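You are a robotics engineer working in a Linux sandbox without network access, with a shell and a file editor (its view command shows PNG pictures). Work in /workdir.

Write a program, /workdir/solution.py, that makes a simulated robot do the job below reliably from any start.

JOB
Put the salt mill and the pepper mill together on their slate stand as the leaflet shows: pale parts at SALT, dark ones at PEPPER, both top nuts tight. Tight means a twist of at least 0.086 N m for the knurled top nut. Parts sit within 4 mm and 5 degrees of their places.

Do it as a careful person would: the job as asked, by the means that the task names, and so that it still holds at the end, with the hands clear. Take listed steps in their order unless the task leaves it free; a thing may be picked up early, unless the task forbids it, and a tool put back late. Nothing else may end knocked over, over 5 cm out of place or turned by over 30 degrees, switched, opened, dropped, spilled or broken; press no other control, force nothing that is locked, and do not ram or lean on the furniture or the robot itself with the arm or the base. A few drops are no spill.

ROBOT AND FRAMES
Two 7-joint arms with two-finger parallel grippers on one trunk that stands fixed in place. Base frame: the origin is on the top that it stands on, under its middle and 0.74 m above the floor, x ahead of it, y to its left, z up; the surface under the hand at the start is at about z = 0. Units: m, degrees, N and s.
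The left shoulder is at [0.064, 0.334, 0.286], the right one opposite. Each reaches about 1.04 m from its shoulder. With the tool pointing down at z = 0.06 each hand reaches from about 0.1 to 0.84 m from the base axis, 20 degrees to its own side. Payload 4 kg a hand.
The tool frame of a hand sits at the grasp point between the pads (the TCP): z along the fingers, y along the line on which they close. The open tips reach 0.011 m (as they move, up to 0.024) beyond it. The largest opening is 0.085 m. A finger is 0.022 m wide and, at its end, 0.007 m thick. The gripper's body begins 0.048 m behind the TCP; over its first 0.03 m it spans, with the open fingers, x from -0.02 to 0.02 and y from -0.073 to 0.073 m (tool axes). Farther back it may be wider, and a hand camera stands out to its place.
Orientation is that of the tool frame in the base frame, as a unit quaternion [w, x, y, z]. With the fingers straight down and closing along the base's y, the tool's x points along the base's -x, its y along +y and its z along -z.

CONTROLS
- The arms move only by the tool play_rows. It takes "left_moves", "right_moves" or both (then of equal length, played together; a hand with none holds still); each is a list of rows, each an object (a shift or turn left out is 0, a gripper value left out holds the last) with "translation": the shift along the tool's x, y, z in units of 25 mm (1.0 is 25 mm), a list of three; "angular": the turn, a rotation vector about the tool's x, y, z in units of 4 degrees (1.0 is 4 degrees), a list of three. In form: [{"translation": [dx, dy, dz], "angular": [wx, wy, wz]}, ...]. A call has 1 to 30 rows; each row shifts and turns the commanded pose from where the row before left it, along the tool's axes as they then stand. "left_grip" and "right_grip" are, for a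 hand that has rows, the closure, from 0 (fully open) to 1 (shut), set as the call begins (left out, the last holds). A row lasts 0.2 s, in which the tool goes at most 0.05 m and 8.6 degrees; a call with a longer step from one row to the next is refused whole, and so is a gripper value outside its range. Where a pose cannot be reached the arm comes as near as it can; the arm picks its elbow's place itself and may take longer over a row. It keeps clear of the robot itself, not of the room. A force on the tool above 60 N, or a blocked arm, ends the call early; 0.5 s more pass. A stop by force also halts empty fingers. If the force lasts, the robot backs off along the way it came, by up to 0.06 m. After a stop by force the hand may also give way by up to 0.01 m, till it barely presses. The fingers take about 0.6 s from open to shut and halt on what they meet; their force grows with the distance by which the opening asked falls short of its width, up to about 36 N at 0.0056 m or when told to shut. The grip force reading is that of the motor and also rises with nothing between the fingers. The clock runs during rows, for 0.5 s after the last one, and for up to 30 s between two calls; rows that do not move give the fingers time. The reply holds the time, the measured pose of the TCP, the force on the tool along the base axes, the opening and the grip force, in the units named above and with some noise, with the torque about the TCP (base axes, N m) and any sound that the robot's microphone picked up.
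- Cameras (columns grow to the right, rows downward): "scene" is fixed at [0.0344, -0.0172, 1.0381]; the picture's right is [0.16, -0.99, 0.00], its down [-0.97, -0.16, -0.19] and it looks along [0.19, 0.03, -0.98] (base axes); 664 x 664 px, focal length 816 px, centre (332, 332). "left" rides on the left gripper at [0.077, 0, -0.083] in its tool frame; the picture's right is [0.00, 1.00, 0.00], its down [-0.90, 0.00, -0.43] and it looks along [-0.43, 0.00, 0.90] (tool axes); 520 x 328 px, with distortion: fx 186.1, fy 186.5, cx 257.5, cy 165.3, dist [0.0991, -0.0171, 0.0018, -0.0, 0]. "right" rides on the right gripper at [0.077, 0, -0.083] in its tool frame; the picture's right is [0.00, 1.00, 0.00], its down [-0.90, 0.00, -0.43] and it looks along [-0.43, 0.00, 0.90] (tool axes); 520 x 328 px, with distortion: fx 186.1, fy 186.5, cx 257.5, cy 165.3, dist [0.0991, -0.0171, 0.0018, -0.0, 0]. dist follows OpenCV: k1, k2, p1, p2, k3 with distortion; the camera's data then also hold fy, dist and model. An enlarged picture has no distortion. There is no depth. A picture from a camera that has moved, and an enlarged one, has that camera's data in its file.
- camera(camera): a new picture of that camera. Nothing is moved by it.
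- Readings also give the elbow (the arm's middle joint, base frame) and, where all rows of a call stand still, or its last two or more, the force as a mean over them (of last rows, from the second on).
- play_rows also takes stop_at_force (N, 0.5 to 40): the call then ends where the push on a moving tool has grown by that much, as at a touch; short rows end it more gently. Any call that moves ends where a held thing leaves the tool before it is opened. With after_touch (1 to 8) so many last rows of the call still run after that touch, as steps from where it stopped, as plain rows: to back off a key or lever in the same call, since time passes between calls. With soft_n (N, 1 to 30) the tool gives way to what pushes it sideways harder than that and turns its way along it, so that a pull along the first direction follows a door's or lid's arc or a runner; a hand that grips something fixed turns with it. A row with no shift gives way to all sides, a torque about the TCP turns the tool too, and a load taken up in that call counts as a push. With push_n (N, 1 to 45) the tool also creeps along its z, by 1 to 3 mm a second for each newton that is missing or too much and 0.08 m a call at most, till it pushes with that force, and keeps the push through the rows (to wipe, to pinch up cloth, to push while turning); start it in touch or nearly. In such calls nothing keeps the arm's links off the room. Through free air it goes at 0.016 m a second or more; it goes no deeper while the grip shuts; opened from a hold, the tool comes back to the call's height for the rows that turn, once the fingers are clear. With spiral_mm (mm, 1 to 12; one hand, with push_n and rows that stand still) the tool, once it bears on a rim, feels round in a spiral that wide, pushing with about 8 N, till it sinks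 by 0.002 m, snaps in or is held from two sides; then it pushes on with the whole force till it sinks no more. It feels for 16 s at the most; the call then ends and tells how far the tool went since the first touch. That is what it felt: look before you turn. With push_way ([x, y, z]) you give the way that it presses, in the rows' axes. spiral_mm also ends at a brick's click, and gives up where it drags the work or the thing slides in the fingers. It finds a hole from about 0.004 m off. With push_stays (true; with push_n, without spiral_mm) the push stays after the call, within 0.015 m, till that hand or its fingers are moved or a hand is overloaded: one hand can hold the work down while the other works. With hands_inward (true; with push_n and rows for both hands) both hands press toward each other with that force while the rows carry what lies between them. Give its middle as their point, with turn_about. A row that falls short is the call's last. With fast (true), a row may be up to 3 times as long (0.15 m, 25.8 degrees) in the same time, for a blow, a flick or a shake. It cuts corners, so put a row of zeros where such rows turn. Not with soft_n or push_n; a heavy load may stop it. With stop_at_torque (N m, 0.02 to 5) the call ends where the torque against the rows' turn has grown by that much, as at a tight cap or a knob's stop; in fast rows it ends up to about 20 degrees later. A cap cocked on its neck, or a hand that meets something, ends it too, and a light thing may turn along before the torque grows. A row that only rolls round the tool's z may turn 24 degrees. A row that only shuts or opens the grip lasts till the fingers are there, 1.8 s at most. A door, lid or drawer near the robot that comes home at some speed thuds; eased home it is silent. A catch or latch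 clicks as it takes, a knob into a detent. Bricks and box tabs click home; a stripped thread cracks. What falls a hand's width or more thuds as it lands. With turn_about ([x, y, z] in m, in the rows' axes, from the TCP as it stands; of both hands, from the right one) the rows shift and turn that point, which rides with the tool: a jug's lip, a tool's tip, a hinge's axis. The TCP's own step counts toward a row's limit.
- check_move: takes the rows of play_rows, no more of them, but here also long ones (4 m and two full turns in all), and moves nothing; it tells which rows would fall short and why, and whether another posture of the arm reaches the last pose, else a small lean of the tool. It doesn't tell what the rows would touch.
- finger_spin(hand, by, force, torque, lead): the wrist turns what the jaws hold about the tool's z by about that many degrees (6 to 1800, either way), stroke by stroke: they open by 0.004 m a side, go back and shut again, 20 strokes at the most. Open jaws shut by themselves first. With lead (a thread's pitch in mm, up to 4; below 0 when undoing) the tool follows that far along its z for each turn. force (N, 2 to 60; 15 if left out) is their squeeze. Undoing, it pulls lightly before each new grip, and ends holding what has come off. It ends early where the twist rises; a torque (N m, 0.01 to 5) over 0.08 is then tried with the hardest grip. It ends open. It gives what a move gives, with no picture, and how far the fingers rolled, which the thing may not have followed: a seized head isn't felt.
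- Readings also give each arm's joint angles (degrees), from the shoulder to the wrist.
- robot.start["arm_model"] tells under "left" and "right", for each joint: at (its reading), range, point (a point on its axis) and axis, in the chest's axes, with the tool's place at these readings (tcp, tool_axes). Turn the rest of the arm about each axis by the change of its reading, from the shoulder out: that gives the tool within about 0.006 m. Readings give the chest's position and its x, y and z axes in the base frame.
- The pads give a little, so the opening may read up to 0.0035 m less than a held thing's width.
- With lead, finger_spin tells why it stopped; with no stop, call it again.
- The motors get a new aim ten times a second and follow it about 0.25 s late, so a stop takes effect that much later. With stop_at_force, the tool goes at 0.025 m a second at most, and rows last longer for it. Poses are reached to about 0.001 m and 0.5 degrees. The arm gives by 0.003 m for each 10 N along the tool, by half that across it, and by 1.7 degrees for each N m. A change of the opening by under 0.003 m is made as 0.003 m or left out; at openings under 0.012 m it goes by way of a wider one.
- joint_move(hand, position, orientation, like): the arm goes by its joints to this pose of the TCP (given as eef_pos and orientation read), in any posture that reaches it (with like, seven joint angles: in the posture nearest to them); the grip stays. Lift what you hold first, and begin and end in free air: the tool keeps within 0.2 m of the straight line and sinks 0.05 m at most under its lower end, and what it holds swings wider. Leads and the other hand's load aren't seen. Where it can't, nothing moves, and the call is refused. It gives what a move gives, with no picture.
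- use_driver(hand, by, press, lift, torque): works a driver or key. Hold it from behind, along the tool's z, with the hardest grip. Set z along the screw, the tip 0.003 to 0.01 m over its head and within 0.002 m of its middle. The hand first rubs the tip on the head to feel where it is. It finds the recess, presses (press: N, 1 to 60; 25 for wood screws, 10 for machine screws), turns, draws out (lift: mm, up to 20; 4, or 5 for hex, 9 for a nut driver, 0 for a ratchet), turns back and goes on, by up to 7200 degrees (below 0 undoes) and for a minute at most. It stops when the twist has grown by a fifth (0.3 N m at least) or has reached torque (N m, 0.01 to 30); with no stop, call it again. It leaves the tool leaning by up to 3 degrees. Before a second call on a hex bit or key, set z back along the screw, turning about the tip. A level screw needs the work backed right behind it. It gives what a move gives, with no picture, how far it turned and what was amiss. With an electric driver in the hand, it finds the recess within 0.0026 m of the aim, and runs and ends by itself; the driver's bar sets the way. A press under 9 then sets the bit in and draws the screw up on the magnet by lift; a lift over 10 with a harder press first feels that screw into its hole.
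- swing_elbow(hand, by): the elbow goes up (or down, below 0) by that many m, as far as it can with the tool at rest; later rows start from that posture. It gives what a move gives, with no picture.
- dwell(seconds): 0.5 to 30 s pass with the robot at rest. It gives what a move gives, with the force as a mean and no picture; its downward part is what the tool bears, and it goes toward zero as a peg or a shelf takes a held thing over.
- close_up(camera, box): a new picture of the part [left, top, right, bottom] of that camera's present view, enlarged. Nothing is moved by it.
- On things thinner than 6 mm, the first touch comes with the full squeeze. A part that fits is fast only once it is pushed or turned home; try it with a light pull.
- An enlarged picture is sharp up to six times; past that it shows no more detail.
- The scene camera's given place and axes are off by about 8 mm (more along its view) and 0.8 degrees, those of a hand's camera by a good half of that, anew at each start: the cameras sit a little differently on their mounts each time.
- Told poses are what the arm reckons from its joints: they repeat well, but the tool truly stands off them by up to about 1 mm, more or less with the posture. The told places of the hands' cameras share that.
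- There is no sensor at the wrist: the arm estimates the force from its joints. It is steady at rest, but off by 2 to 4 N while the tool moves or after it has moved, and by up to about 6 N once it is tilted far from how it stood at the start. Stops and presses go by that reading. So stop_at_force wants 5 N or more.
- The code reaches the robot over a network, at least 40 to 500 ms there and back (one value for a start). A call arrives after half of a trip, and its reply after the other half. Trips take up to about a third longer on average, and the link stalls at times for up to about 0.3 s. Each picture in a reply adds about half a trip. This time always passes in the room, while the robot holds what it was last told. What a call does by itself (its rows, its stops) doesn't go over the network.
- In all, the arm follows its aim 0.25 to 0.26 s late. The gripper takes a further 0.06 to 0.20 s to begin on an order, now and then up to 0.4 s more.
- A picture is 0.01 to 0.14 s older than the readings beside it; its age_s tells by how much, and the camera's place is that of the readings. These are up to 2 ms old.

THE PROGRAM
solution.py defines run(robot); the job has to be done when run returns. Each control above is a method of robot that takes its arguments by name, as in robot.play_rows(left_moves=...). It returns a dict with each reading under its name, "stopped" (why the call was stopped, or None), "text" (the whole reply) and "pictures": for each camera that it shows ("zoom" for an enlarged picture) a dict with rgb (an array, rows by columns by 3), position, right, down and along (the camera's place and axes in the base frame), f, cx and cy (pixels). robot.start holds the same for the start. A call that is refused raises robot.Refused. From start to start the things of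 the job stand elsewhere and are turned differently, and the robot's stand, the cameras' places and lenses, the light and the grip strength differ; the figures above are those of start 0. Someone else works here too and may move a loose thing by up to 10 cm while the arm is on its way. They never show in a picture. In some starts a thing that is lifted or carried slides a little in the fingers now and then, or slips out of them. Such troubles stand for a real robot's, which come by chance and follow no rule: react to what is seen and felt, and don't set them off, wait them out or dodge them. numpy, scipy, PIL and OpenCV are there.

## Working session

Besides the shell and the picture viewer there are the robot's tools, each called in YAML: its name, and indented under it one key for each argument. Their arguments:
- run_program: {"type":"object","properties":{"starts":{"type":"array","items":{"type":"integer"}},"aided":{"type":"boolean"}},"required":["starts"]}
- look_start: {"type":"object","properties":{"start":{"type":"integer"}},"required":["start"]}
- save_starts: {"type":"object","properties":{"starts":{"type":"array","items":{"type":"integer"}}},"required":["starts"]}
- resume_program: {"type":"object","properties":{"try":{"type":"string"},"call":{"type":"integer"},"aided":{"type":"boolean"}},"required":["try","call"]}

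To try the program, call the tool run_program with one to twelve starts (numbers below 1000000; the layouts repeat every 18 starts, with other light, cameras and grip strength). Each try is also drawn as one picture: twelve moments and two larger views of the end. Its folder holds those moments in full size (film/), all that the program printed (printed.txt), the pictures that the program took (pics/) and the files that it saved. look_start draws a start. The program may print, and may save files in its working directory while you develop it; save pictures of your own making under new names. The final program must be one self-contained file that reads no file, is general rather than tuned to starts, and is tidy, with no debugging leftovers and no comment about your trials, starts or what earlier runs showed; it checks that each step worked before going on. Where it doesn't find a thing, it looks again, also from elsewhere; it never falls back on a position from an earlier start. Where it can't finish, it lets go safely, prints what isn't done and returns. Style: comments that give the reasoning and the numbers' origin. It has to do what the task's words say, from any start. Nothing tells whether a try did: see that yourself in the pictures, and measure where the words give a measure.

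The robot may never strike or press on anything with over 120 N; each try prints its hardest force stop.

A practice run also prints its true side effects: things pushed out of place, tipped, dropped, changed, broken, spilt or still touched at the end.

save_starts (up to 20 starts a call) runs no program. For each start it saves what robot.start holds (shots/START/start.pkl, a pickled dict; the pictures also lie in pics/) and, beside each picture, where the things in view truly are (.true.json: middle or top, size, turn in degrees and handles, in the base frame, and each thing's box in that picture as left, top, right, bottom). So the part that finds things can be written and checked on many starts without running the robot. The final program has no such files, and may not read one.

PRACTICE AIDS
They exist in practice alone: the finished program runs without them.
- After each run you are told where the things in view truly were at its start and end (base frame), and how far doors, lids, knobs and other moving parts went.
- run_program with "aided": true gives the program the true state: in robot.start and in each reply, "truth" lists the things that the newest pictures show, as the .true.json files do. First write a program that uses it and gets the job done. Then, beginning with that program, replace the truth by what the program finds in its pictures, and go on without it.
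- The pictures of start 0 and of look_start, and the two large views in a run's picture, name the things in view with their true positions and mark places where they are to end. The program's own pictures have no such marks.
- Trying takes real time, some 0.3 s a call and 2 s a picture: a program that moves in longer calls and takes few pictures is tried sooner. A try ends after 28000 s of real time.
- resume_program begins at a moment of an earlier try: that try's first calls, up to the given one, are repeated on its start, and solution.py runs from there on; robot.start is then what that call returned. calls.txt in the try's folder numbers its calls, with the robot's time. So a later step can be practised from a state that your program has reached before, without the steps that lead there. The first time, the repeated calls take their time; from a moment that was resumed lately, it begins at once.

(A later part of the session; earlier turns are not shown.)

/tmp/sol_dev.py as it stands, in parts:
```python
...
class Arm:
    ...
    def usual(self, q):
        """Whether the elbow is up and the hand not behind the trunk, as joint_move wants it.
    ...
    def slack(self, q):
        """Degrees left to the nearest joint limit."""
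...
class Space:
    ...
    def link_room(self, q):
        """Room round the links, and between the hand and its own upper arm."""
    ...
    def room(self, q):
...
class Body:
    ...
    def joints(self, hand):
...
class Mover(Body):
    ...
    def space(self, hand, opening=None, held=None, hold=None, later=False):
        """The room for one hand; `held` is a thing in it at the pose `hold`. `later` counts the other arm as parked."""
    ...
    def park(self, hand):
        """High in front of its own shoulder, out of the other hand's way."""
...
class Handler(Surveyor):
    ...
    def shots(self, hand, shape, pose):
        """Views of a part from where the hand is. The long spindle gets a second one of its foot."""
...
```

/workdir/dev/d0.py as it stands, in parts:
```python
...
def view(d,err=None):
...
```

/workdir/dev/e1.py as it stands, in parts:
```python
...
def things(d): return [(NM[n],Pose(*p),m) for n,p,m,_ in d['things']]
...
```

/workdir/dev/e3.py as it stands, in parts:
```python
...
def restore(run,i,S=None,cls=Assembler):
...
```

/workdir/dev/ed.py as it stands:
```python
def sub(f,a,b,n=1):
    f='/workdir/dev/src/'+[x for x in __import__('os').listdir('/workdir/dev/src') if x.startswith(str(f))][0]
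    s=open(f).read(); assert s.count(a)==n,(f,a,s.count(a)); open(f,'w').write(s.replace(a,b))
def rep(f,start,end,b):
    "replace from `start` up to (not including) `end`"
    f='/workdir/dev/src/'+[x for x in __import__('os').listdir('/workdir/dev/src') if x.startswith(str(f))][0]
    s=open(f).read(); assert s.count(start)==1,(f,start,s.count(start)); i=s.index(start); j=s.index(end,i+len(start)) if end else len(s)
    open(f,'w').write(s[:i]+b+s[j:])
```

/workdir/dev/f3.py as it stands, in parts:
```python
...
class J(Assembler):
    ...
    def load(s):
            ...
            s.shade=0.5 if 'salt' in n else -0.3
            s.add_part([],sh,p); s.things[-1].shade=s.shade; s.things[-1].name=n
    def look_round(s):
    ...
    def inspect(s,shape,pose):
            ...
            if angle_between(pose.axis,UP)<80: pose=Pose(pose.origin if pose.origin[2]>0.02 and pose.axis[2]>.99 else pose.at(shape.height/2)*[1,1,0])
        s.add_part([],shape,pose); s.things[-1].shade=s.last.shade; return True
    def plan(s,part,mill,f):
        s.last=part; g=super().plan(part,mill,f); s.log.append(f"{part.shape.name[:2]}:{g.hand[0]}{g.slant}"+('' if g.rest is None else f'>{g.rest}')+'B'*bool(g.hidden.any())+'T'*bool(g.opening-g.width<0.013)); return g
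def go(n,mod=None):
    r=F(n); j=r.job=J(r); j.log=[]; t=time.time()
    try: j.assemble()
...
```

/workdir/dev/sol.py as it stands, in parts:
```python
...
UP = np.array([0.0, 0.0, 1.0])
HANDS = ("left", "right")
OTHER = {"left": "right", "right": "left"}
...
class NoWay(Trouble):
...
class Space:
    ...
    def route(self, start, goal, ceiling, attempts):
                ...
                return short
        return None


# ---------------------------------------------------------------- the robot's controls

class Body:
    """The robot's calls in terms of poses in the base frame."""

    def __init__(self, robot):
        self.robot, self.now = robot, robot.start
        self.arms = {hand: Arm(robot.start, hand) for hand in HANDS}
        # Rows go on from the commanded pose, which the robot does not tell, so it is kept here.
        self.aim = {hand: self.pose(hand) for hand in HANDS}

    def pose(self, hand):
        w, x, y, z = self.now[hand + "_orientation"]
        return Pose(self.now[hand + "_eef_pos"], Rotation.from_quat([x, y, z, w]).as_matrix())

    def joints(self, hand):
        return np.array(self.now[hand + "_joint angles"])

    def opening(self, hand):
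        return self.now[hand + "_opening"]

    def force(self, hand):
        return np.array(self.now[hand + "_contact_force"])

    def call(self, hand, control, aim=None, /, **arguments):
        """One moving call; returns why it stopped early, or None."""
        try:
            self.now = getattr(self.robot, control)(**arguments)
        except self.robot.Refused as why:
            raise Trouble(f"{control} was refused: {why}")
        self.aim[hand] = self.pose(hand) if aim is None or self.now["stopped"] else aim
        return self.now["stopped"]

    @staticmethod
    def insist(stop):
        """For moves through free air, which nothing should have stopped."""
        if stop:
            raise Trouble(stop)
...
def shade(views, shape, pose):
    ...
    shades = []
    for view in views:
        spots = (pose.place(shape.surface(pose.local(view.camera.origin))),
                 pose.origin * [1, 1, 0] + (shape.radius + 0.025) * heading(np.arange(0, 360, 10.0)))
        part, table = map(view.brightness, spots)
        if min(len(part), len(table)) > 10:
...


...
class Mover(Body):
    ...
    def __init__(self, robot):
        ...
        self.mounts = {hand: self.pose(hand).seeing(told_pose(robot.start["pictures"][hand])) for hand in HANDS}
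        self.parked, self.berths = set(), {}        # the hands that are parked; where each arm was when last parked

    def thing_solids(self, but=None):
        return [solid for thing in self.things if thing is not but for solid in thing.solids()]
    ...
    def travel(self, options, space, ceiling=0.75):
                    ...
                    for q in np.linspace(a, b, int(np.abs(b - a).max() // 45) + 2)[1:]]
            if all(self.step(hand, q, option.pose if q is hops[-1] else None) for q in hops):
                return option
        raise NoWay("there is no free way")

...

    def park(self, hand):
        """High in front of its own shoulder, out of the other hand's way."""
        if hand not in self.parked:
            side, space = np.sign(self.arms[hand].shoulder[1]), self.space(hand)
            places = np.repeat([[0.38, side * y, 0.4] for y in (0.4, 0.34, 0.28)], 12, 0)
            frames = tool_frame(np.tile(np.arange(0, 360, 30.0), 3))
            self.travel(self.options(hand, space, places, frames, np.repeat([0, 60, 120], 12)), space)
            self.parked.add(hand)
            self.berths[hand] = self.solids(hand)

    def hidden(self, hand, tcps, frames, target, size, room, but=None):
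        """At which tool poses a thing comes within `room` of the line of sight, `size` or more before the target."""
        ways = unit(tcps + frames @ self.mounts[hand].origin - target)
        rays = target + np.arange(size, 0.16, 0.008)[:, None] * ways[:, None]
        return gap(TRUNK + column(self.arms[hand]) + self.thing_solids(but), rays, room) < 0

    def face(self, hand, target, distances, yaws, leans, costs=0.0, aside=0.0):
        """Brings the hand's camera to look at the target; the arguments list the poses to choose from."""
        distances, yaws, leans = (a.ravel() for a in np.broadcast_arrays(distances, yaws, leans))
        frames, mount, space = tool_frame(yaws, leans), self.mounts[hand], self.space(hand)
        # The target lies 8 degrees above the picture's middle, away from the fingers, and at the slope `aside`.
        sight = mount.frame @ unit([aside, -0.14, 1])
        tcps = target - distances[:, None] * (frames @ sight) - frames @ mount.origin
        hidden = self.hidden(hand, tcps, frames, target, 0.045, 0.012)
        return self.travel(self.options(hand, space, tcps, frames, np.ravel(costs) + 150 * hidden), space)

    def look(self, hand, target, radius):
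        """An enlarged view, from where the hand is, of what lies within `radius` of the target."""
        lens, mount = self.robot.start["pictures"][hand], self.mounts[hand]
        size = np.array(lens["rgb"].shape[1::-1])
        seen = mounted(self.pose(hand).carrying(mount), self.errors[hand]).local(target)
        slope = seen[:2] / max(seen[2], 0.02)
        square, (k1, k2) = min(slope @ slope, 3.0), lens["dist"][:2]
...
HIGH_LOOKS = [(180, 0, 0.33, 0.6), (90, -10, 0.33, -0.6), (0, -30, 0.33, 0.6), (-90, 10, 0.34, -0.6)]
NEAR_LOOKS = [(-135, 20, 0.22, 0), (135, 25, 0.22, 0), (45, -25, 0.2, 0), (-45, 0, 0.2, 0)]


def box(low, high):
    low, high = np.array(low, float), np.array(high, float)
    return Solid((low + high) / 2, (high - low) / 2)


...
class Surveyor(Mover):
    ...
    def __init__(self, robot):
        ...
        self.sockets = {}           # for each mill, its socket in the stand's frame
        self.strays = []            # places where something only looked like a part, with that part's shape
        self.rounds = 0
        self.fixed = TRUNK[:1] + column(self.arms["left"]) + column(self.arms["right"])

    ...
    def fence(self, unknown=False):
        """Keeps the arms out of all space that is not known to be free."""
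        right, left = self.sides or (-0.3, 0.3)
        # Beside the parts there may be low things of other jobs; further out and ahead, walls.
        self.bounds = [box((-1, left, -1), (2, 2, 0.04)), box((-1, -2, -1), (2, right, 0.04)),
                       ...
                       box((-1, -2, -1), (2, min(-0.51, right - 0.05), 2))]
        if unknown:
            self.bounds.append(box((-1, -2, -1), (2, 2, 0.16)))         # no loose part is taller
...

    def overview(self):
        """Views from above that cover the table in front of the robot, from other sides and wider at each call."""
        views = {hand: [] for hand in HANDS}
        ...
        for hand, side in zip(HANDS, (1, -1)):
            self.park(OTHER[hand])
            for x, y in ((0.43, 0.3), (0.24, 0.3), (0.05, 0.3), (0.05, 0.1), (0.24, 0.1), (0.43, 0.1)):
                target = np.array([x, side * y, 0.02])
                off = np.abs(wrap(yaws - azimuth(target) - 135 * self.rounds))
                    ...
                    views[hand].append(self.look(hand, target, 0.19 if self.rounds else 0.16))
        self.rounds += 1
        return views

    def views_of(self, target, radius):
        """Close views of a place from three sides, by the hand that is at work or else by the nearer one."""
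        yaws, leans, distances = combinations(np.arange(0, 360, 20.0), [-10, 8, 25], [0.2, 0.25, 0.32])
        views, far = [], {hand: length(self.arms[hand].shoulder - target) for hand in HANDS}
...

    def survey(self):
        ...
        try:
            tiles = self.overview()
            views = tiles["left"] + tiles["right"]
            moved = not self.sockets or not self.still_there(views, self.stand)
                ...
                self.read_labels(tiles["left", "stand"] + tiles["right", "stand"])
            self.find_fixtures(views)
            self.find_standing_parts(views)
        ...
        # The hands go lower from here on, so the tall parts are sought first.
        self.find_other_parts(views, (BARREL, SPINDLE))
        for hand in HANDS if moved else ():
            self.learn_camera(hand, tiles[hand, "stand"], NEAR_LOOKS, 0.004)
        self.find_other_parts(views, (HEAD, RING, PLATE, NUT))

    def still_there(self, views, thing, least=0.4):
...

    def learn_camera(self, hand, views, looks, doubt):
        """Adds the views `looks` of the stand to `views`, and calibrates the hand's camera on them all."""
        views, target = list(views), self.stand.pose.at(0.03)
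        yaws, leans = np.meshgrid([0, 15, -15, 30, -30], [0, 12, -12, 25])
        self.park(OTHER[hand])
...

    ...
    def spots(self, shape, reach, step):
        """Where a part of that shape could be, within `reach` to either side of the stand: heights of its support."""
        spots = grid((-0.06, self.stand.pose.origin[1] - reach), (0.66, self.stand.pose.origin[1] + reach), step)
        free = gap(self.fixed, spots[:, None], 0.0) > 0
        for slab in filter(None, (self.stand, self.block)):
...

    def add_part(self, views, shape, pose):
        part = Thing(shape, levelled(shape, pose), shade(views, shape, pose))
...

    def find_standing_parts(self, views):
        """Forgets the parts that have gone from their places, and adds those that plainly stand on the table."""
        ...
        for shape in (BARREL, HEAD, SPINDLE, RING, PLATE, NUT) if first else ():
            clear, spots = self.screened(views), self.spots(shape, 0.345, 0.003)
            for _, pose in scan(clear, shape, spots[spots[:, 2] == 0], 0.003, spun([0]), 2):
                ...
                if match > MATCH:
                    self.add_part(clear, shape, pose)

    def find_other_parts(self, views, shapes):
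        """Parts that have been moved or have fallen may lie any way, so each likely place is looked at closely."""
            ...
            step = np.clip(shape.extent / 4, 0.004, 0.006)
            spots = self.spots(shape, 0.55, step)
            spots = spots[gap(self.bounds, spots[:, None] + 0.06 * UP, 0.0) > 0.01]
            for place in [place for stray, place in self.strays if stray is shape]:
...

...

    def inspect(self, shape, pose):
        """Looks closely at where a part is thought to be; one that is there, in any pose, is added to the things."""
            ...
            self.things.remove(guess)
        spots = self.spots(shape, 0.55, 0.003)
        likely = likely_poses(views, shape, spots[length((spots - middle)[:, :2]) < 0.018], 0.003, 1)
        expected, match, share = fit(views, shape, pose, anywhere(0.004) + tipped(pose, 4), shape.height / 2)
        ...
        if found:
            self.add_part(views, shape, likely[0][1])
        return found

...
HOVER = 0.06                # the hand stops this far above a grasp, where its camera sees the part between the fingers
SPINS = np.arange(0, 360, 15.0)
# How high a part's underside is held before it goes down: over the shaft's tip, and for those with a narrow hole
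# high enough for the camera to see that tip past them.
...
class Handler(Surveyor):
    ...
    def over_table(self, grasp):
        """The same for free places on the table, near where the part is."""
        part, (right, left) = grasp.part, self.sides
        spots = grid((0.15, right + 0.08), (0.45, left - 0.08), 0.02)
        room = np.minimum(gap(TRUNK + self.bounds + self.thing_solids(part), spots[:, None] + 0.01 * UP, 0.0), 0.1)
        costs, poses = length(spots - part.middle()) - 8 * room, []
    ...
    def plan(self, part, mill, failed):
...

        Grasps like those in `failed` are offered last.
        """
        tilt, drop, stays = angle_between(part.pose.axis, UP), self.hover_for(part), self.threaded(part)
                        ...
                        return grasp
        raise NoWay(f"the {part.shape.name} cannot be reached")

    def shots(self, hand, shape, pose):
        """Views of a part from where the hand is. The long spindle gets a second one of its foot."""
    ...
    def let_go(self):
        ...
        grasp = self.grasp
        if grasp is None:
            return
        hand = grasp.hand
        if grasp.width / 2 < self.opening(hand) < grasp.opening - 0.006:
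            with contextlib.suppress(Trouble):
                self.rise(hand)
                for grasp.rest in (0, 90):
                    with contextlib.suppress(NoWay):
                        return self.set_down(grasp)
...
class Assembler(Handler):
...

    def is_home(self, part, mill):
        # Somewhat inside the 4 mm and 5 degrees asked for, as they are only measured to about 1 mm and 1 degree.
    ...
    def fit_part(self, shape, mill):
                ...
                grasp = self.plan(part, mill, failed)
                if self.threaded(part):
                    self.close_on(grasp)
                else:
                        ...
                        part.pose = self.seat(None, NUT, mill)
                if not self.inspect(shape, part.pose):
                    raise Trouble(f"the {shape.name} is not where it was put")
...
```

View /workdir/v/m.png

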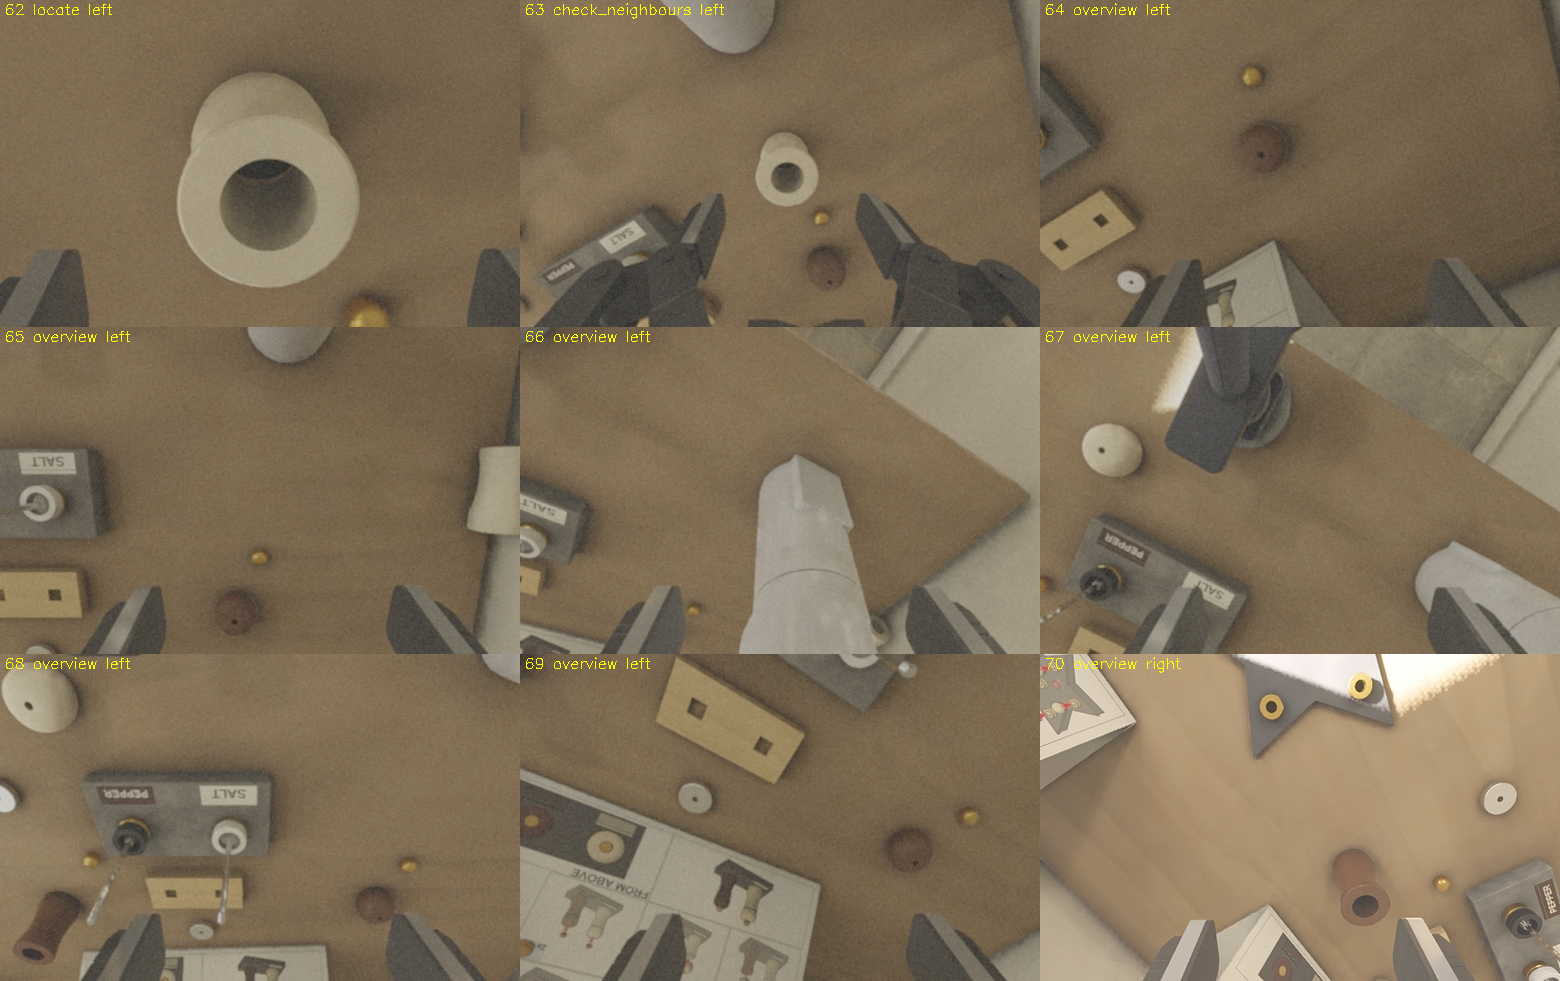

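```bash
cd /workdir/dev; cp /tmp/sol_dev.py ../solution.py; cat fake.py; cat e3.py | head -40; cat t3.py
```

```text
"kinematic stand-in for planning tests"
from sol import *
import pickle,json,glob
class Fake:
    class Refused(Exception): pass
    def __init__(s,n):
        s.start=pickle.load(open(f'/workdir/shots/{n}/start.pkl','rb'))
        s.start['truth']=[t for f in glob.glob(f'/workdir/shots/{n}/pics/*.true.json') for t in json.load(open(f))['things']]
        s.now={k:v for k,v in s.start.items() if k not in('pictures','arm_model')}; s.A={h:Arm(s.start,h) for h in HANDS}; s.calls=0; s.aim={}
        for h in HANDS:
            w,x,y,z=s.now[h+'_orientation']; s.aim[h]=Pose(s.now[h+'_eef_pos'],Rotation.from_quat([x,y,z,w]).as_matrix())
    def put(s,h,q,P):
        q,m=s.A[h].track(q,P.origin,P.frame,5); q=q[0]
        if m[0]>0.002 or s.A[h].slack(q)<0: print('FAKE miss',m,q.round())
        x,y,z,w=Rotation.from_matrix(P.frame).as_quat(); s.aim[h]=P
        s.now={**s.now,h+'_joint angles':list(q),h+'_eef_pos':list(P.origin),h+'_orientation':[w,x,y,z]}
    def joint_move(s,hand,position,orientation,like):
        w,x,y,z=orientation; s.calls+=1; d=np.abs(np.array(like)-s.now[hand+'_joint angles']).max()
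        s.put(hand,np.array(like),Pose(position,Rotation.from_quat([x,y,z,w]).as_matrix())); s.now['clock']+=max(2,d/20); return s.now
    def play_rows(s,**k):
        s.calls+=1
        for h in HANDS:
            for r in k.get(h+'_moves',[]):
                t,a=np.array(r.get('translation',[0,0,0]))*.025,np.array(r.get('angular',[0,0,0]))*4
                assert length(t)<=0.05 and (length(a)<=8.6 or length(a[:2])<1e-6 and abs(a[2])<=24),(t,a)
                s.put(h,np.array(s.now[h+'_joint angles']),s.aim[h].carrying(Pose(t,turn(np.radians(a))))); s.now['clock']+=.2
            if h+'_grip' in k: s.now={**s.now,h+'_opening':0.085*(1-k[h+'_grip'])}
        return s.now
    def close_up(s,camera,box):
        c=dict(s.start['pictures'][camera]); c['rgb']=c['rgb'][:40,:60]; return {'pictures':{'zoom':c}}
from e1 import *
import fake,sol
sol.LOG[0]=sys.stdout
def restore(run,i,S=None,cls=Assembler):
    S=S or shots(run); d=S[i]; n=int(run.split('start')[1])
    r=fake.Fake(n if n<18 else n%18); r.now.update(d['now']); r.now['stopped']=None
    j=cls(r); j.now=r.now
    for h in HANDS: j.aim[h]=r.aim[h]=j.pose(h)
    for n_,p,m,sh in d['things']:
        t=Thing(NM[n_],Pose(*p),sh); t.mill=m
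        if n_=='stand': j.stand=t
        if n_=='block': j.block=t
        if NM[n_] in PARTS: j.add_part([],t.shape,t.pose); j.things[-1]=t
        else: j.things.append(t)
    j.stands={h:Pose(*p) for h,p in d['stands'].items()}; j.sockets=dict(zip(MILLS,SOCKETS))
    for l in open(f'/workdir/runs/{run}/notes.txt'):
        if l.startswith('leaflet'):
            a,b=l[8:].split(']'); j.leaflet=Thing(LEAFLET,Pose(np.array(eval(a+']'))/1e3).spun(float(b.split()[0]))); break
    for h in HANDS: j.errors[h]=[x['err'] for x in S[:i+1] if x['hand']==h][-1]
    j.fence(); return j,S
if __name__=='__main__':
  for run,i,rd in (('018_start0',104,6),('018_start14',103,6)):
    j,S=restore(run,i); j.fence(True); hop=j.hop
    def hop2(h,q,g):
        q0=j.joints(h)
        for s in (0.33,0.66,1):
            qq=q0+(q-q0)*s; t,f,p,_=j.arms[h].forward(qq); print(qq.round(),'elbow',p[0,3],'wrist',p[0,5],'tcp',t[0])
        print(); return hop(h,q,g)
    j.hop=hop2
    yaws, leans, distances = (a.ravel() for a in np.meshgrid(np.arange(0, 360, 30.0), [-12, 0, 15], [0.39, 0.45]))
    target=np.array([.05,.3,.02]); costs = np.abs(wrap(yaws - azimuth(target) - 135 * rd)) / 1.5 + np.abs(leans + 5) + 600 * distances
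    print(run,j.sides); j.face('left',target,distances,yaws,leans,costs)
"planning stress test: a part in an odd pose at a random place, at the stage where it is needed"
from f3 import *
import io,contextlib
def stage(n,shape):
    r=F(n); j=r.job=J(r); j.log=[]; j.load(); j.fence()
    for h in HANDS: j.line(h,j.aim[h].raised(0.37-j.aim[h].origin[2]),0.03)
    for h in HANDS: j.park(h)
    for sh in PARTS[:PARTS.index(shape)]:
        for p,m in zip(j.parts(sh),MILLS): p.mill=m; p.pose=j.seat(None,sh,m)
    return j
def spy(j):
    tr=j.travel; j.where=[]
    def travel(o,*a):
        try: return tr(o,*a)
        except NoWay: j.where=[sys._getframe(k).f_code.co_name for k in(1,2,3)]+[str(len(o))]+([str(j.joints(o[0].hand).round()),str(o[0].q.round())] if o else []); raise
    j.travel=travel
def scatter(j,part,tilt,rng):
    while True:
        a=rng.random(); base=part.pose.origin*(1-a)+a*j.stand.pose.origin; spot=(base+rng.normal(0,0.05,3))*[1,1,0]
        pose=part.shape.resting(tilt,rng.uniform(0,360)).moved(spot)
        b=part.shape.balls(pose)
        sol_=TRUNK+j.fixed+j.bounds[2:]+[s for t in j.things if t is not part for s in t.solids()]
        if spot[0]>-0.04 and gap(sol_,b[None,:,:3],b[:,3]*0.9)[0]>0.0: return pose
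if __name__=='__main__':
  rng=np.random.default_rng(int(sys.argv[2]))
  for shape,tilt in eval(sys.argv[1]):
    out=[]; t=time.time()
    for k in range(int(sys.argv[3])):
        n=int(rng.integers(16)); j=stage(n,shape); part=j.loose(shape)[0]; part.pose=levelled(shape,scatter(j,part,tilt,rng))
        c=part.middle(); j.sides=min(j.sides[0],c[1]-.06),max(j.sides[1],c[1]+.06); j.fence()
        j.look_round=lambda:(j.let_go(),(j.grasp is None and len(j.loose(shape))<2 and j.inspect(shape,j.last.pose)),j.survey()); spy(j); j.choose=lambda sh,m,a:[p for p in j.loose(sh) if p is not other][0]; other=j.loose(shape)[1]
        try:
            with contextlib.redirect_stdout(io.StringIO()) as f: j.fit_part(shape,'salt')
            out.append(','.join(x[3:] for x in j.log))
        except Trouble as w:
            if os.environ.get('W'): out.append('<'+' '.join(j.where)+'>')
            d=j.stand.pose.local(c); out.append(','.join(x[3:] for x in j.log[:4])+f'FAIL({n}:{c[0]*1e3:.0f},{d[0]*1e3:.0f},{d[1]*1e3:.0f} {f.getvalue().split(": ")[-1][-32:-16]})')
    print(shape.name,tilt,round(time.time()-t),' '.join(out),flush=True)
```

```bash
cd /workdir/dev; cat > /tmp/x.py <<'EOF'
import sys; sys.path.insert(0,'/workdir/dev')
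from e3 import *
S=shots('025_start24')
for i in range(len(S)-7,len(S)): print(i,S[i]['tag'],S[i]['hand'],S[i]['clock'],S[i]['target'],np.array(S[i]['now']['right_joint angles']),np.array(S[i]['now']['right_eef_pos']))
j,S=restore('025_start24',len(S)-1,S)
j.things.pop(); h='right'; q=j.joints(h); sp=j.space(h); a=j.arms[h]
print(q,a.low,a.high,sp.room(q[None]),sp.link_room(q[None]),a.usual(q[None]),a.slack(q), j.joints('left'))
import time;t=time.time()
try: j.park(h); print('ok')
except NoWay as e: print(e)
print(time.time()-t)
EOF
python3 /tmp/x.py; tail -5 ../runs/025_start24/calls.txt
```

```text
81 views_of right 592.3 [-0.04 -0.05  0.05] [   8.   -15.1 -121.   138.1   23.3   27.6   89.1] [-0.06 -0.08  0.15]
82 views_of right 602.5 [0.22 0.08 0.08] [ -52.   -29.4 -120.   114.7   -8.7   34.9  131.8] [0.19 0.07 0.18]
83 views_of right 608.6 [0.22 0.08 0.08] [ -86.3  -43.3 -152.8   75.2    0.6   81.7   49.6] [0.21 0.11 0.18]
84 views_of right 615.9 [0.22 0.08 0.08] [-102.1  -40.7 -127.    93.3  -49.7   85.2  -31.8] [0.25 0.07 0.18]
85 views_of right 630.0 [-0.02 -0.34  0.04] [  32.1  -16.9 -121.1  138.2  -12.5   58.8   17.7] [-0.05 -0.33  0.15]
86 views_of right 633.8 [-0.02 -0.34  0.04] [ 13.2 -13.  -93.  136.9 -15.4  68.6   5.9] [-0.03 -0.28  0.19]
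87 views_of right 656.2 [-0.02 -0.34  0.04] [-87.  -28.   32.5 131.8  14.3  80.7  -8.2] [-0.04 -0.38  0.26]
[-87.  -28.   32.5 131.8  14.3  80.7  -8.2] [-175. -126. -175.    2. -175. -117. -175.] [175. 126. 175. 145. 175. 117. 175.] [0.02] [0.02] [ True] 36.3 [-5.3  0.9 -3.5 88.5  0.2 90.5 62. ]
there is no free way
16.476569175720215
321 648.5 s joint_move
322 651.0 s joint_move
323 653.4 s joint_move
324 656.2 s joint_move
325 656.2 s close_up
```

```bash
cd /workdir/dev; cp -r src /tmp/src_backup_2; cat > /tmp/ch.py <<'EOF'
import sys; sys.path.insert(0,'/workdir/dev')
from ed import *
# --- trail
sub(70,'''        self.parked, self.berths = set(), {}        # the hands that are parked; where each arm was when last parked
''','''        self.parked, self.berths = set(), {}        # the hands that are parked; where each arm was when last parked
        self.trails = {hand: [] for hand in HANDS}  # the ways that each arm has gone since then
''')
sub(70,'''            if all(self.step(hand, q, option.pose if q is hops[-1] else None) for q in hops):
''','''            self.trails[hand].append([start] + hops)
            if all(self.step(hand, q, option.pose if q is hops[-1] else None) for q in hops):
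''')
rep(70,'    def park(self, hand):','    def hidden(','''    def park(self, hand):
        """High in front of its own shoulder, out of the other hand's way."""
        side, space = np.sign(self.arms[hand].shoulder[1]), self.space(hand)
        places = np.repeat([[0.38, side * y, 0.4] for y in (0.4, 0.34, 0.28)], 12, 0)
        frames = tool_frame(np.tile(np.arange(0, 360, 30.0), 3))
        while hand not in self.parked:
            trail = list(self.trails[hand])
            try:
                self.travel(self.options(hand, space, places, frames, np.repeat([0, 60, 120], 12)), space)
            except NoWay:
                if not trail:
                    raise
                self.trails[hand] = trail[:-1]
                self.retrace(hand, space, trail[-1])
            else:
                self.parked.add(hand)
                self.berths[hand], self.trails[hand] = self.solids(hand), []

    def retrace(self, hand, space, hops):
        """Out of a corner by the way that led into it, if that is still free."""
        way = [self.joints(hand)] + hops[::-1]
        note("RETRACE", hand, len(hops))
        if space.room(np.linspace(way[:-1], way[1:], 20).reshape(-1, 7)).min() > 0.002:
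            all(self.step(hand, q, None) for q in way[1:])

    def spread(self, hand, opening):
        """Sets the opening of the empty fingers, in a place where there is room for that."""
        if self.space(hand, opening).room(self.joints(hand)[None])[0] < 0.005:
            self.park(hand)
        self.grip(hand, opening)

''')
# --- survey
sub(80,'''NEAR_LOOKS = [(-135, 20, 0.22, 0), (135, 25, 0.22, 0), (45, -25, 0.2, 0), (-45, 0, 0.2, 0)]
''','''NEAR_LOOKS = [(-135, 20, 0.22, 0), (135, 25, 0.22, 0), (45, -25, 0.2, 0), (-45, 0, 0.2, 0)]
# Where the left hand looks to cover its half of the table; the right hand's half is the mirror image.
TILES = [(0.43, 0.3), (0.62, 0.3), (0.62, 0.52), (0.43, 0.52), (0.24, 0.52), (0.05, 0.52), (0.05, 0.3), (0.24, 0.3),
         (0.05, 0.1), (0.24, 0.1), (0.43, 0.1)]
LAID_OUT, STRAYED = 0.345, 0.65     # how far to either side of the stand the parts lie at first, and how far they may roll
OUTWARD = np.array([[1, 0, 0], [0, 1, 0], [0, -1, 0]])
''')
sub(80,'''        self.rounds = 0
''','''        self.rounds, self.first_views = 0, []
        self.walls = np.array([0.66, 0.46, 0.51])       # how far ahead, to the left and to the right there is no wall
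''')
rep(80,'''        right, left = self.sides or (-0.3, 0.3)
''','''        if unknown:''','''        (right, left), walls = self.sides or (-0.3, 0.3), self.walls
        # Beside the parts there may be low things of other jobs.
        self.bounds = [box((-1, left, -1), (2, 2, 0.04)), box((-1, -2, -1), (2, right, 0.04))]
        self.bounds += [Solid((wall + 2) * way, (2, 2, 2)) for wall, way in zip(walls, OUTWARD)]
''')
sub(80,'''            for x, y in ((0.43, 0.3), (0.24, 0.3), (0.05, 0.3), (0.05, 0.1), (0.24, 0.1), (0.43, 0.1)):
''','''            for x, y in TILES:
''')
sub(80,'"""Views from above that cover the table in front of the robot, from other sides and wider at each call."""','"""Views from above that cover the table, from other sides at each call."""')
sub(80,'''        self.rounds += 1
        return views
''','''        self.rounds += 1
        self.first_views = self.first_views or views["left"] + views["right"]
        return views
''')
sub(80,'[-10, 8, 25], [0.2, 0.25, 0.32])','[-10, 8, 25], [0.2, 0.25, 0.32, 0.42])')
rep(80,'''            tiles = self.overview()
''','''            self.find_fixtures(views)''','''            tiles, looks = self.overview(), {hand: [] for hand in HANDS}
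            views = tiles["left"] + tiles["right"]
            moved = not self.sockets or not self.still_there(views, self.stand)
            if moved:
                self.find_stand(views)
                for hand in HANDS[::-1]:
                    self.learn_camera(hand, HIGH_LOOKS, 0.02, looks[hand], tiles[hand])
                    views += looks[hand]
                self.read_labels(looks["left"] + looks["right"])
''')
sub(80,'''self.learn_camera(hand, tiles[hand, "stand"], NEAR_LOOKS, 0.004)''','''self.learn_camera(hand, NEAR_LOOKS, 0.004, looks[hand], tiles[hand])''')
rep(80,'    def learn_camera(','''        yaws, leans = np.meshgrid([0, 15''','''    def learn_camera(self, hand, looks, doubt, views, others):
        """Adds the `looks` at the stand to `views`, calibrates the camera on these, and corrects the `others` too."""
        target = self.stand.pose.at(0.03)
''')
sub(80,'''        for view in views:
            view.camera = mounted(view.told, error)
        return views
''','''        for view in views + others:
            view.camera = mounted(view.told, error)
''')
sub(80,'''        spots = grid((-0.06, self.stand.pose.origin[1] - reach), (0.66, self.stand.pose.origin[1] + reach), step)
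''','''        spots = grid((-0.08, self.stand.pose.origin[1] - reach), (0.76, self.stand.pose.origin[1] + reach), step)
''')
rep(80,'    def add_part(','    def find_standing_parts','''    def add_part(self, views, shape, pose, room):
        """`room` is how far beyond the part there is taken to be no wall."""
        part = Thing(shape, levelled(shape, pose), shade(views, shape, pose))
        self.things.append(part)
        right, left = self.sides or self.stand.pose.origin[1] + np.array([-0.25, 0.25])
        self.sides = min(right, part.middle()[1] - 0.06), max(left, part.middle()[1] + 0.06)
        corners = np.vstack([solid.corners() for solid in part.solids()])
        self.walls = np.maximum(self.walls, (corners @ OUTWARD.T).max(0) + room)

''')
sub(80,'self.spots(shape, 0.345, 0.003)','self.spots(shape, LAID_OUT, 0.003)')
sub(80,'''                    self.add_part(clear, shape, pose)
''','''                    self.add_part(clear, shape, pose, 0.07)         # it was laid out by a hand
''')
rep(80,'''            spots = self.spots(shape, 0.55, step)
''','''    def inspect(''','''            spots, clear = self.spots(shape, STRAYED, step), self.screened(views)
            for place in [place for stray, place in self.strays if stray is shape]:
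                spots = spots[length((spots - place)[:, :2]) > 0.012]
            likely, tried = [], []
            for chosen, count in ((self.near(spots), 3), (~self.near(spots), 6)):
                if not likely or likely[0][0] < MATCH + 0.15:
                    likely += self.possible(shape, likely_poses(clear, shape, spots[chosen], step, count))
            for match, pose in best_first(likely):
                middle = pose.at(shape.height / 2)
                wanted = len(self.parts(shape)) < 2 and len(tried) < 4 and match > MATCH - 0.2
                if wanted and all(length(middle - place) > 0.025 for place in tried):
                    note("likely", shape.name, middle * 1e3, angle_between(pose.axis, UP), match)
                    tried.append(middle)
                    if not self.inspect(shape, pose):
                        self.strays.append((shape, middle))

    def near(self, points):
        return np.abs(points[..., 1] - self.stand.pose.origin[1]) < LAID_OUT

    def possible(self, shape, likely):
        """Leaves out the poses that reach into the robot or a known part, and those that read a thing of another job."""
        def free(pose):
            others = self.loose() if self.shaft_of(Thing(shape, pose)) else self.parts()
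            solids = [solid for part in others for solid in part.solids()] + self.fixed
            # The solids are up to 4 mm larger than what they cover, and a part may lean on them.
            return (gap(solids, pose.at(shape.height / 2)[None, None], 0.006)[0] > 0
                    and gap(solids, shape.balls(pose)[None, :, :3], -0.004)[0] > 0)

        def ours(match, pose):
            # What lay far out from the very first cannot be a part that has strayed there.
            if self.near(pose.at(shape.height / 2)):
                return True
            _, before, _ = fit(self.first_views, shape, pose, anywhere(0.004) + tipped(pose, 10), shape.height / 2)
            note("  before", pose.at(shape.height / 2) * 1e3, match, before)
            return before < match - 0.25

        return [(match, pose) for match, pose in likely if free(pose) and ours(match, pose)]

''')
sub(80,'''        spots = self.spots(shape, 0.55, 0.003)
''','''        spots = self.spots(shape, STRAYED, 0.003)
''')
sub(80,'''            self.add_part(views, shape, likely[0][1])
''','''            self.add_part(views, shape, likely[0][1], 0.006)        # it may have rolled up against a wall
            self.fence()
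''')
# --- grasp
sub(85,'''        part, (right, left) = grasp.part, self.sides
        spots = grid((0.15, right + 0.08), (0.45, left - 0.08), 0.02)
''','''        part, line = grasp.part, self.stand.pose.origin[1]
        spots = grid((0.15, line - 0.24), (0.45, line + 0.25), 0.02)
''')
sub(85,'''        Grasps like those in `failed` are offered last.
''','''        Grasps like those in `failed` are offered last. Returns None if the fingers cannot get round the part.
''')
sub(85,'''        raise NoWay(f"the {part.shape.name} cannot be reached")

''','''        return None

    def draw_out(self, part):
        """Draws a low part from a tight place toward more room, with the shut fingertips on its top."""
        shape, middle, lying = part.shape, part.middle(), abs(part.pose.axis[2]) < 0.5
        radius = shape.width([shape.height / 2] * 2) / 2
        if self.shaft_of(part) or shape is SPINDLE or shape is BARREL and not lying:
            raise NoWay(f"the {shape.name} cannot be reached")
        # What lies on its side rolls, by about its radius, while the fingertips go over it. The wrist leans ahead.
        yaws, leans = combinations(azimuth(part.pose.axis) + np.array([90, 270]) if lying else SPINS, [35, 20, -20, -35])
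        ways, frames = heading(yaws), tool_frame(yaws + 180 * (leans < 0), leans)
        edges = frames[:, :, 0] * 0.011 * np.sign(leans)[:, None] + frames[:, :, 2] * fingertip(0)
        tcps = middle + (radius if lying else shape.height / 2) * UP - 0.4 * radius * ways - edges
        balls, shift = shape.balls(part.pose), 1.2 * radius if lying else STROKE
        for hand in sorted(HANDS, key=lambda hand: length(self.arms[hand].shoulder - middle)):
            self.park(OTHER[hand])
            space, below = self.space(hand, 0.0), self.space(hand, 0.0, part)
            rooms = np.array([gap(below.solids + self.fixed, balls[:, :3] + share * shift * ways[:, None], balls[:, 3])
                              for share in (0, 0.33, 0.67, 1)])
            fine = rooms.min(0) > min(rooms[0, 0], 0) - 0.002
            for share in (0.33, 0.67, 1):
                fine &= below.hand_room(tcps + share * STROKE * ways, frames, close=True) > 0.004
            options = self.options(hand, space, tcps[fine] + HOVER * UP, frames[fine], -8000 * rooms[-1, fine], HOVER, below)
            if options:
                self.spread(hand, 0.0)
                option = self.travel(options, space)
                way = ways[fine][option.index]
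                self.things.remove(part)
                self.line(hand, option.pose.raised(0.008 - HOVER), 0.008, stop_at_force=8) \\
                    or self.line(hand, option.pose.raised(-0.008 - HOVER), 0.0015, stop_at_force=6)
                # Another millimetre down makes the push about 10 N.
                start = self.pose(hand).raised(-0.001)
                stop = self.glide(hand, polyline([self.aim[hand], start, start.moved(STROKE * way)], 0.003), stop_at_force=25)
                note("  drawn", hand, way, leans[fine][option.index], (start.origin - option.pose.origin + HOVER * UP) * 1e3, self.force(hand), stop)
                self.line(hand, self.aim[hand].raised(HOVER), 0.008)
                part.pose = part.pose.moved(shift * way)
                return
        raise NoWay(f"the {shape.name} cannot be reached")

''')
sub(85,'''SPINS = np.arange(0, 360, 15.0)
''','''STROKE = 0.05               # how far the fingertips go when they draw a part out of a tight place
SPINS = np.arange(0, 360, 15.0)
''')
sub(85,'''        self.park(OTHER[hand])
        self.grip(hand, grasp.opening)
''','''        self.park(OTHER[hand])
        self.spread(hand, grasp.opening)
''')
rep(90,'''                if self.threaded(part):
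                    self.close_on(grasp)''','''                if not self.inspect(shape, part.pose):''','''                if grasp is None:
                    self.draw_out(part)
                elif grasp.rest is None:
                    tight = self.install(grasp, mill)
                else:
                    self.pick(grasp)
                    self.set_down(grasp)
''')
sub(90,'''    def is_home(self''','''    def install(self, grasp, mill):
        """Takes the part to its seat. Returns False for a nut that has not come tight."""
        part = grasp.part
        if self.threaded(part):
            self.close_on(grasp)
        else:
            self.pick(grasp)
            self.put_on(grasp, mill)
        tight = part.shape is not NUT or self.tighten(grasp)
        self.release(grasp)
        if part.shape is NUT:
            part.pose = self.seat(None, NUT, mill)
        return tight

    def is_home(self''')
EOF
python3 /tmp/ch.py && python3 build.py - && sed -i 's/s.add_part(\[\],sh,p)/s.add_part([],sh,p,0.07)/; s/s.add_part(\[\],shape,pose)/s.add_part([],shape,pose,0.006); s.fence()/' f3.py && sed -i 's/j.add_part(\[\],t.shape,t.pose)/j.add_part([],t.shape,t.pose,0.07)/' e3.py && python3 - <<'EOF'
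s=open('/workdir/dev/f3.py').read()
s=s.replace("g=super().plan(part,mill,f); s.log","g=super().plan(part,mill,f)\n        if g is None: s.log.append('xx:draw'); return g\n        s.log")
open('/workdir/dev/f3.py','w').write(s)
EOF
cat > /tmp/x.py <<'EOF'
import sys; sys.path.insert(0,'/workdir/dev')
from e3 import *
import sol,time
S=shots('025_start20')
first=[view(d) for d in S[:14] if d['tag']=='overview']
i=[i for i,d in enumerate(S) if d['clock']>920 and d['tag']=='overview'][:12]
j,S=restore('025_start20',i[-1],S)
for v in first: v.camera=mounted(v.told,j.errors[v.hand])
j.first_views=first
views=[view(S[k]) for k in i]
print([ (t.shape.name,t.mill) for t in j.loose()])
j.inspect=lambda shape,pose: False
t=time.time(); j.find_other_parts(views,(NUT,)); print(time.time()-t)
sol.MATCH=0.9
t=time.time(); j.strays=[]; j.find_other_parts(views,(NUT,)); print(time.time()-t)
EOF
python3 /tmp/x.py
```

```text
[('top nut', None)]
likely top nut [354.78, 74.86, 5.28] 108.52 0.72
6.894906997680664
  before [316.45, -484.24, 12.46] 0.97 0.68
  before [403.43, -511.39, 11.89] 0.97 0.93
  before [403.66, -511.11, 12.01] 0.95 0.83
  before [319.0, -484.92, 8.94] 0.93 0.69
  before [318.76, -483.87, 9.87] 0.91 0.81
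  before [317.08, -482.89, 10.7] 0.9 0.75
  before [316.04, -484.38, 12.04] 0.87 0.77
  before [404.5, -511.47, 10.36] 0.85 0.61
  before [316.62, -484.88, 10.02] 0.84 0.66
  before [403.32, -511.33, 9.96] 0.82 0.5
  before [404.97, -512.84, 9.57] 0.81 0.42
  before [403.97, -511.66, 10.69] 0.8 0.81
  before [403.49, -513.26, 9.33] 0.8 0.81
  before [319.41, -631.79, 10.08] 0.8 0.0
  before [319.44, -627.78, 11.89] 0.78 0.0
  before [317.21, -483.79, 9.55] 0.76 0.62
  before [320.58, -630.05, 9.51] 0.74 0.0
  before [321.1, -629.54, 11.55] 0.73 0.0
  before [302.44, -469.22, 10.92] 0.71 0.6
  before [319.79, -630.8, 9.29] 0.7 0.0
  before [320.01, -631.45, 8.67] 0.69 0.0
  before [323.92, -632.17, 9.15] 0.66 0.0
  before [252.63, -545.68, 11.21] 0.65 0.6
  before [262.84, -555.29, 6.88] 0.64 0.6
  before [573.7, 485.63, 11.24] 0.46 0.33
  before [296.14, -703.58, 9.65] 0.43 0.0
  before [408.0, -615.81, 10.0] 0.0 0.0
likely top nut [316.45, -484.24, 12.46] 28.47 0.97
likely top nut [403.32, -511.33, 9.96] 90.12 0.82
likely top nut [319.41, -631.79, 10.08] 118.04 0.8
likely top nut [354.78, 74.86, 5.28] 108.52 0.72
11.426730632781982
```

```bash
cd /workdir/dev; cat > /tmp/ch.py <<'EOF'
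import sys; sys.path.insert(0,'/workdir/dev')
from ed import *
rep(80,'    def find_other_parts(','''    def inspect(''','''    def find_other_part(self, views, shape):
        """A part that has been moved or has fallen may lie any way, so each likely place is looked at closely."""
        step, tried, looks = np.clip(shape.extent / 4, 0.004, 0.006), [], 0
        spots = self.spots(shape, STRAYED, step)
        # Clear cases come first. Far out there are many look-alikes, so that a second pass gets to other places.
        for near, least in ((True, MATCH), (False, MATCH), (False, MATCH), (True, 0.3), (False, 0.4)):
            if len(self.parts(shape)) == 2 or looks == 5:
                return
            chosen = spots[(np.abs(spots[:, 1] - self.stand.pose.origin[1]) < LAID_OUT) == near]
            for match, pose in self.possible(shape, likely_poses(self.screened(views), shape, chosen, step, 6 - 3 * near)):
                middle = pose.at(shape.height / 2)
                wanted = len(self.parts(shape)) < 2 and looks < 5 and match > least
                if wanted and all(length(middle - place) > 0.025 for place in tried):
                    note("likely", shape.name, middle * 1e3, angle_between(pose.axis, UP), match)
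                    tried.append(middle)
                    spots = spots[length((spots - middle)[:, :2]) > 0.015]
                    if near or self.was_free(shape, middle):
                        looks += 1
                        self.inspect(shape, pose)

    def was_free(self, shape, middle):
        """Whether the first pictures show that place with nothing like the part; else it is a thing of another job."""
        before = likely_poses(self.first_views, shape, self.spots_round(shape, middle), 0.003, 1)
        note("  before", before and before[0][0], sum(view.shows(middle) for view in self.first_views))
        return any(view.shows(middle) for view in self.first_views) and all(match < MATCH + 0.05 for match, _ in before)

    def spots_round(self, shape, middle):
        spots = self.spots(shape, STRAYED, 0.003)
        return spots[length((spots - middle)[:, :2]) < 0.018]

    def possible(self, shape, likely):
        """Leaves out the poses that reach into the robot, or that are only a second reading of a known part."""
        def free(pose):
            others = self.loose() if self.shaft_of(Thing(shape, pose)) else self.parts()
            solids = [solid for part in others for solid in part.solids()] + self.fixed
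            # The solids are up to 4 mm larger than what they cover, and a part may lean on them.
            return (gap(solids, pose.at(shape.height / 2)[None, None], 0.006)[0] > 0
                    and gap(solids, shape.balls(pose)[None, :, :3], -0.004)[0] > 0)

        return [(match, pose) for match, pose in likely if free(pose)]

''')
sub(80,'''        spots = self.spots(shape, STRAYED, 0.003)
        likely = likely_poses(views, shape, spots[length((spots - middle)[:, :2]) < 0.018], 0.003, 1)
''','''        likely = likely_poses(views, shape, self.spots_round(shape, middle), 0.003, 1)
''')
sub(80,'''        self.strays = []            # places where something only looked like a part, with that part's shape
''','')
sub(80,'''        self.find_other_parts(views, (BARREL, SPINDLE))
''','''        for shape in (BARREL, SPINDLE):
            self.find_other_part(views, shape)
''')
sub(80,'''        self.find_other_parts(views, (HEAD, RING, PLATE, NUT))
''','''        for shape in (HEAD, RING, PLATE, NUT):
            self.find_other_part(views, shape)
''')
EOF
python3 /tmp/ch.py && python3 build.py - ; cat > /tmp/x.py <<'EOF'
import sys; sys.path.insert(0,'/workdir/dev')
from e3 import *
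import sol,time
def go(run,t0,shape):
    S=shots(run)
    first=[view(d) for d in S[:14] if d['tag']=='overview']
    i=[i for i,d in enumerate(S) if d['clock']>t0 and d['tag']=='overview'][:12]
    j,S=restore(run,i[-1],S)
    for v in first: v.camera=mounted(v.told,j.errors[v.hand])
    j.first_views=first
    views=[view(S[k]) for k in i]
    print([ (t.shape.name,t.mill) for t in j.loose()])
    j.inspect=lambda shape,pose: print('INSPECT')
    t=time.time(); j.find_other_part(views,shape); print(time.time()-t)
go('025_start20',920,NUT)
go('025_start24',469,BARREL)
go('025_start34',437,RING)
EOF
python3 /tmp/x.py
```

```text
[('top nut', None)]
likely top nut [354.78, 74.86, 5.28] 108.52 0.72
INSPECT
likely top nut [316.45, -484.24, 12.46] 28.47 0.97
  before 0.9 1
likely top nut [403.43, -511.39, 11.89] 37.06 0.97
  before 0.97 1
likely top nut [319.41, -631.79, 10.08] 118.04 0.8
  before [] 0
likely top nut [252.63, -545.68, 11.21] 58.31 0.65
  before 0.83 2
likely top nut [320.23, -555.41, 12.28] 62.36 0.72
  before 0.85 1
likely top nut [329.2, -711.07, 12.63] 29.32 0.61
  before [] 0
likely top nut [274.25, -445.1, 12.35] 30.21 0.59
  before 0.53 2
INSPECT
likely top nut [203.77, -539.02, 9.0] 141.15 0.51
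  before 0.39 1
INSPECT
likely top nut [596.62, 497.15, 10.0] 59.18 0.51
  before [] 0
likely top nut [567.95, -555.55, 12.15] 60.81 0.51
  before [] 0
likely top nut [-36.57, 291.09, 10.52] 86.41 0.5
  before 0.25 1
INSPECT
likely top nut [372.88, -127.5, 26.64] 86.0 0.5
INSPECT
21.656940460205078
[('barrel', None), ('head', None), ('head', None), ('drive plate', None), ('drive plate', None), ('top nut', None), ('top nut', None)]
likely barrel [699.08, 225.13, 44.61] 136.79 0.52
INSPECT
likely barrel [242.54, 570.15, 28.73] 92.79 0.94
  before 0.09 0
likely barrel [553.31, -518.91, 24.66] 84.1 0.71
  before 0.68 1
likely barrel [557.12, -504.58, 56.16] 66.38 0.71
  before 0.68 0
likely barrel [753.17, 494.82, 28.32] 89.41 0.66
  before [] 0
likely barrel [566.88, -488.53, 30.0] 119.06 0.57
  before 0.67 0
likely barrel [-32.01, -367.43, 37.87] 56.25 0.54
  before [] 0
likely barrel [325.38, -528.01, 38.78] 70.7 0.51
  before 0.51 1
INSPECT
likely barrel [574.07, -533.75, 33.8] 82.89 0.71
  before [] 0
likely barrel [582.48, -510.39, 26.03] 74.44 0.56
  before [] 0
likely barrel [756.63, -241.38, 52.96] 46.3 0.46
INSPECT
likely barrel [213.78, 82.87, 80.51] 57.65 0.38
INSPECT
likely barrel [636.37, -275.69, 46.63] 46.09 0.34
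INSPECT
49.246458292007446
[('barrel', None), ('barrel', None), ('head', None), ('head', None), ('drive plate', None), ('drive plate', None), ('top nut', None), ('top nut', None)]
likely grinding ring [-49.96, 272.27, 6.72] 1.35 0.85
INSPECT
likely grinding ring [470.63, -83.9, 17.67] 57.7 0.54
INSPECT
likely grinding ring [678.64, -364.85, 19.03] 92.84 0.83
  before [] 0
likely grinding ring [636.8, -368.11, 18.77] 92.81 0.68
  before [] 0
likely grinding ring [552.76, -490.7, 20.45] 95.83 0.67
  before 0.51 1
INSPECT
likely grinding ring [738.36, -489.62, 18.63] 60.45 0.65
  before [] 0
likely grinding ring [570.49, -519.67, 19.1] 46.72 0.65
  before 0.66 1
likely grinding ring [563.49, -373.52, 17.88] 92.46 0.64
  before 0.6 1
likely grinding ring [523.28, -519.06, 16.47] 51.72 0.57
  before 0.67 1
likely grinding ring [720.94, -299.01, 7.92] 34.95 0.52
  before [] 0
likely grinding ring [47.36, -270.51, 13.89] 90.0 0.54
  before 0.32 3
INSPECT
likely grinding ring [201.71, 65.54, 40.9] 62.18 0.6
INSPECT
17.248384952545166
```

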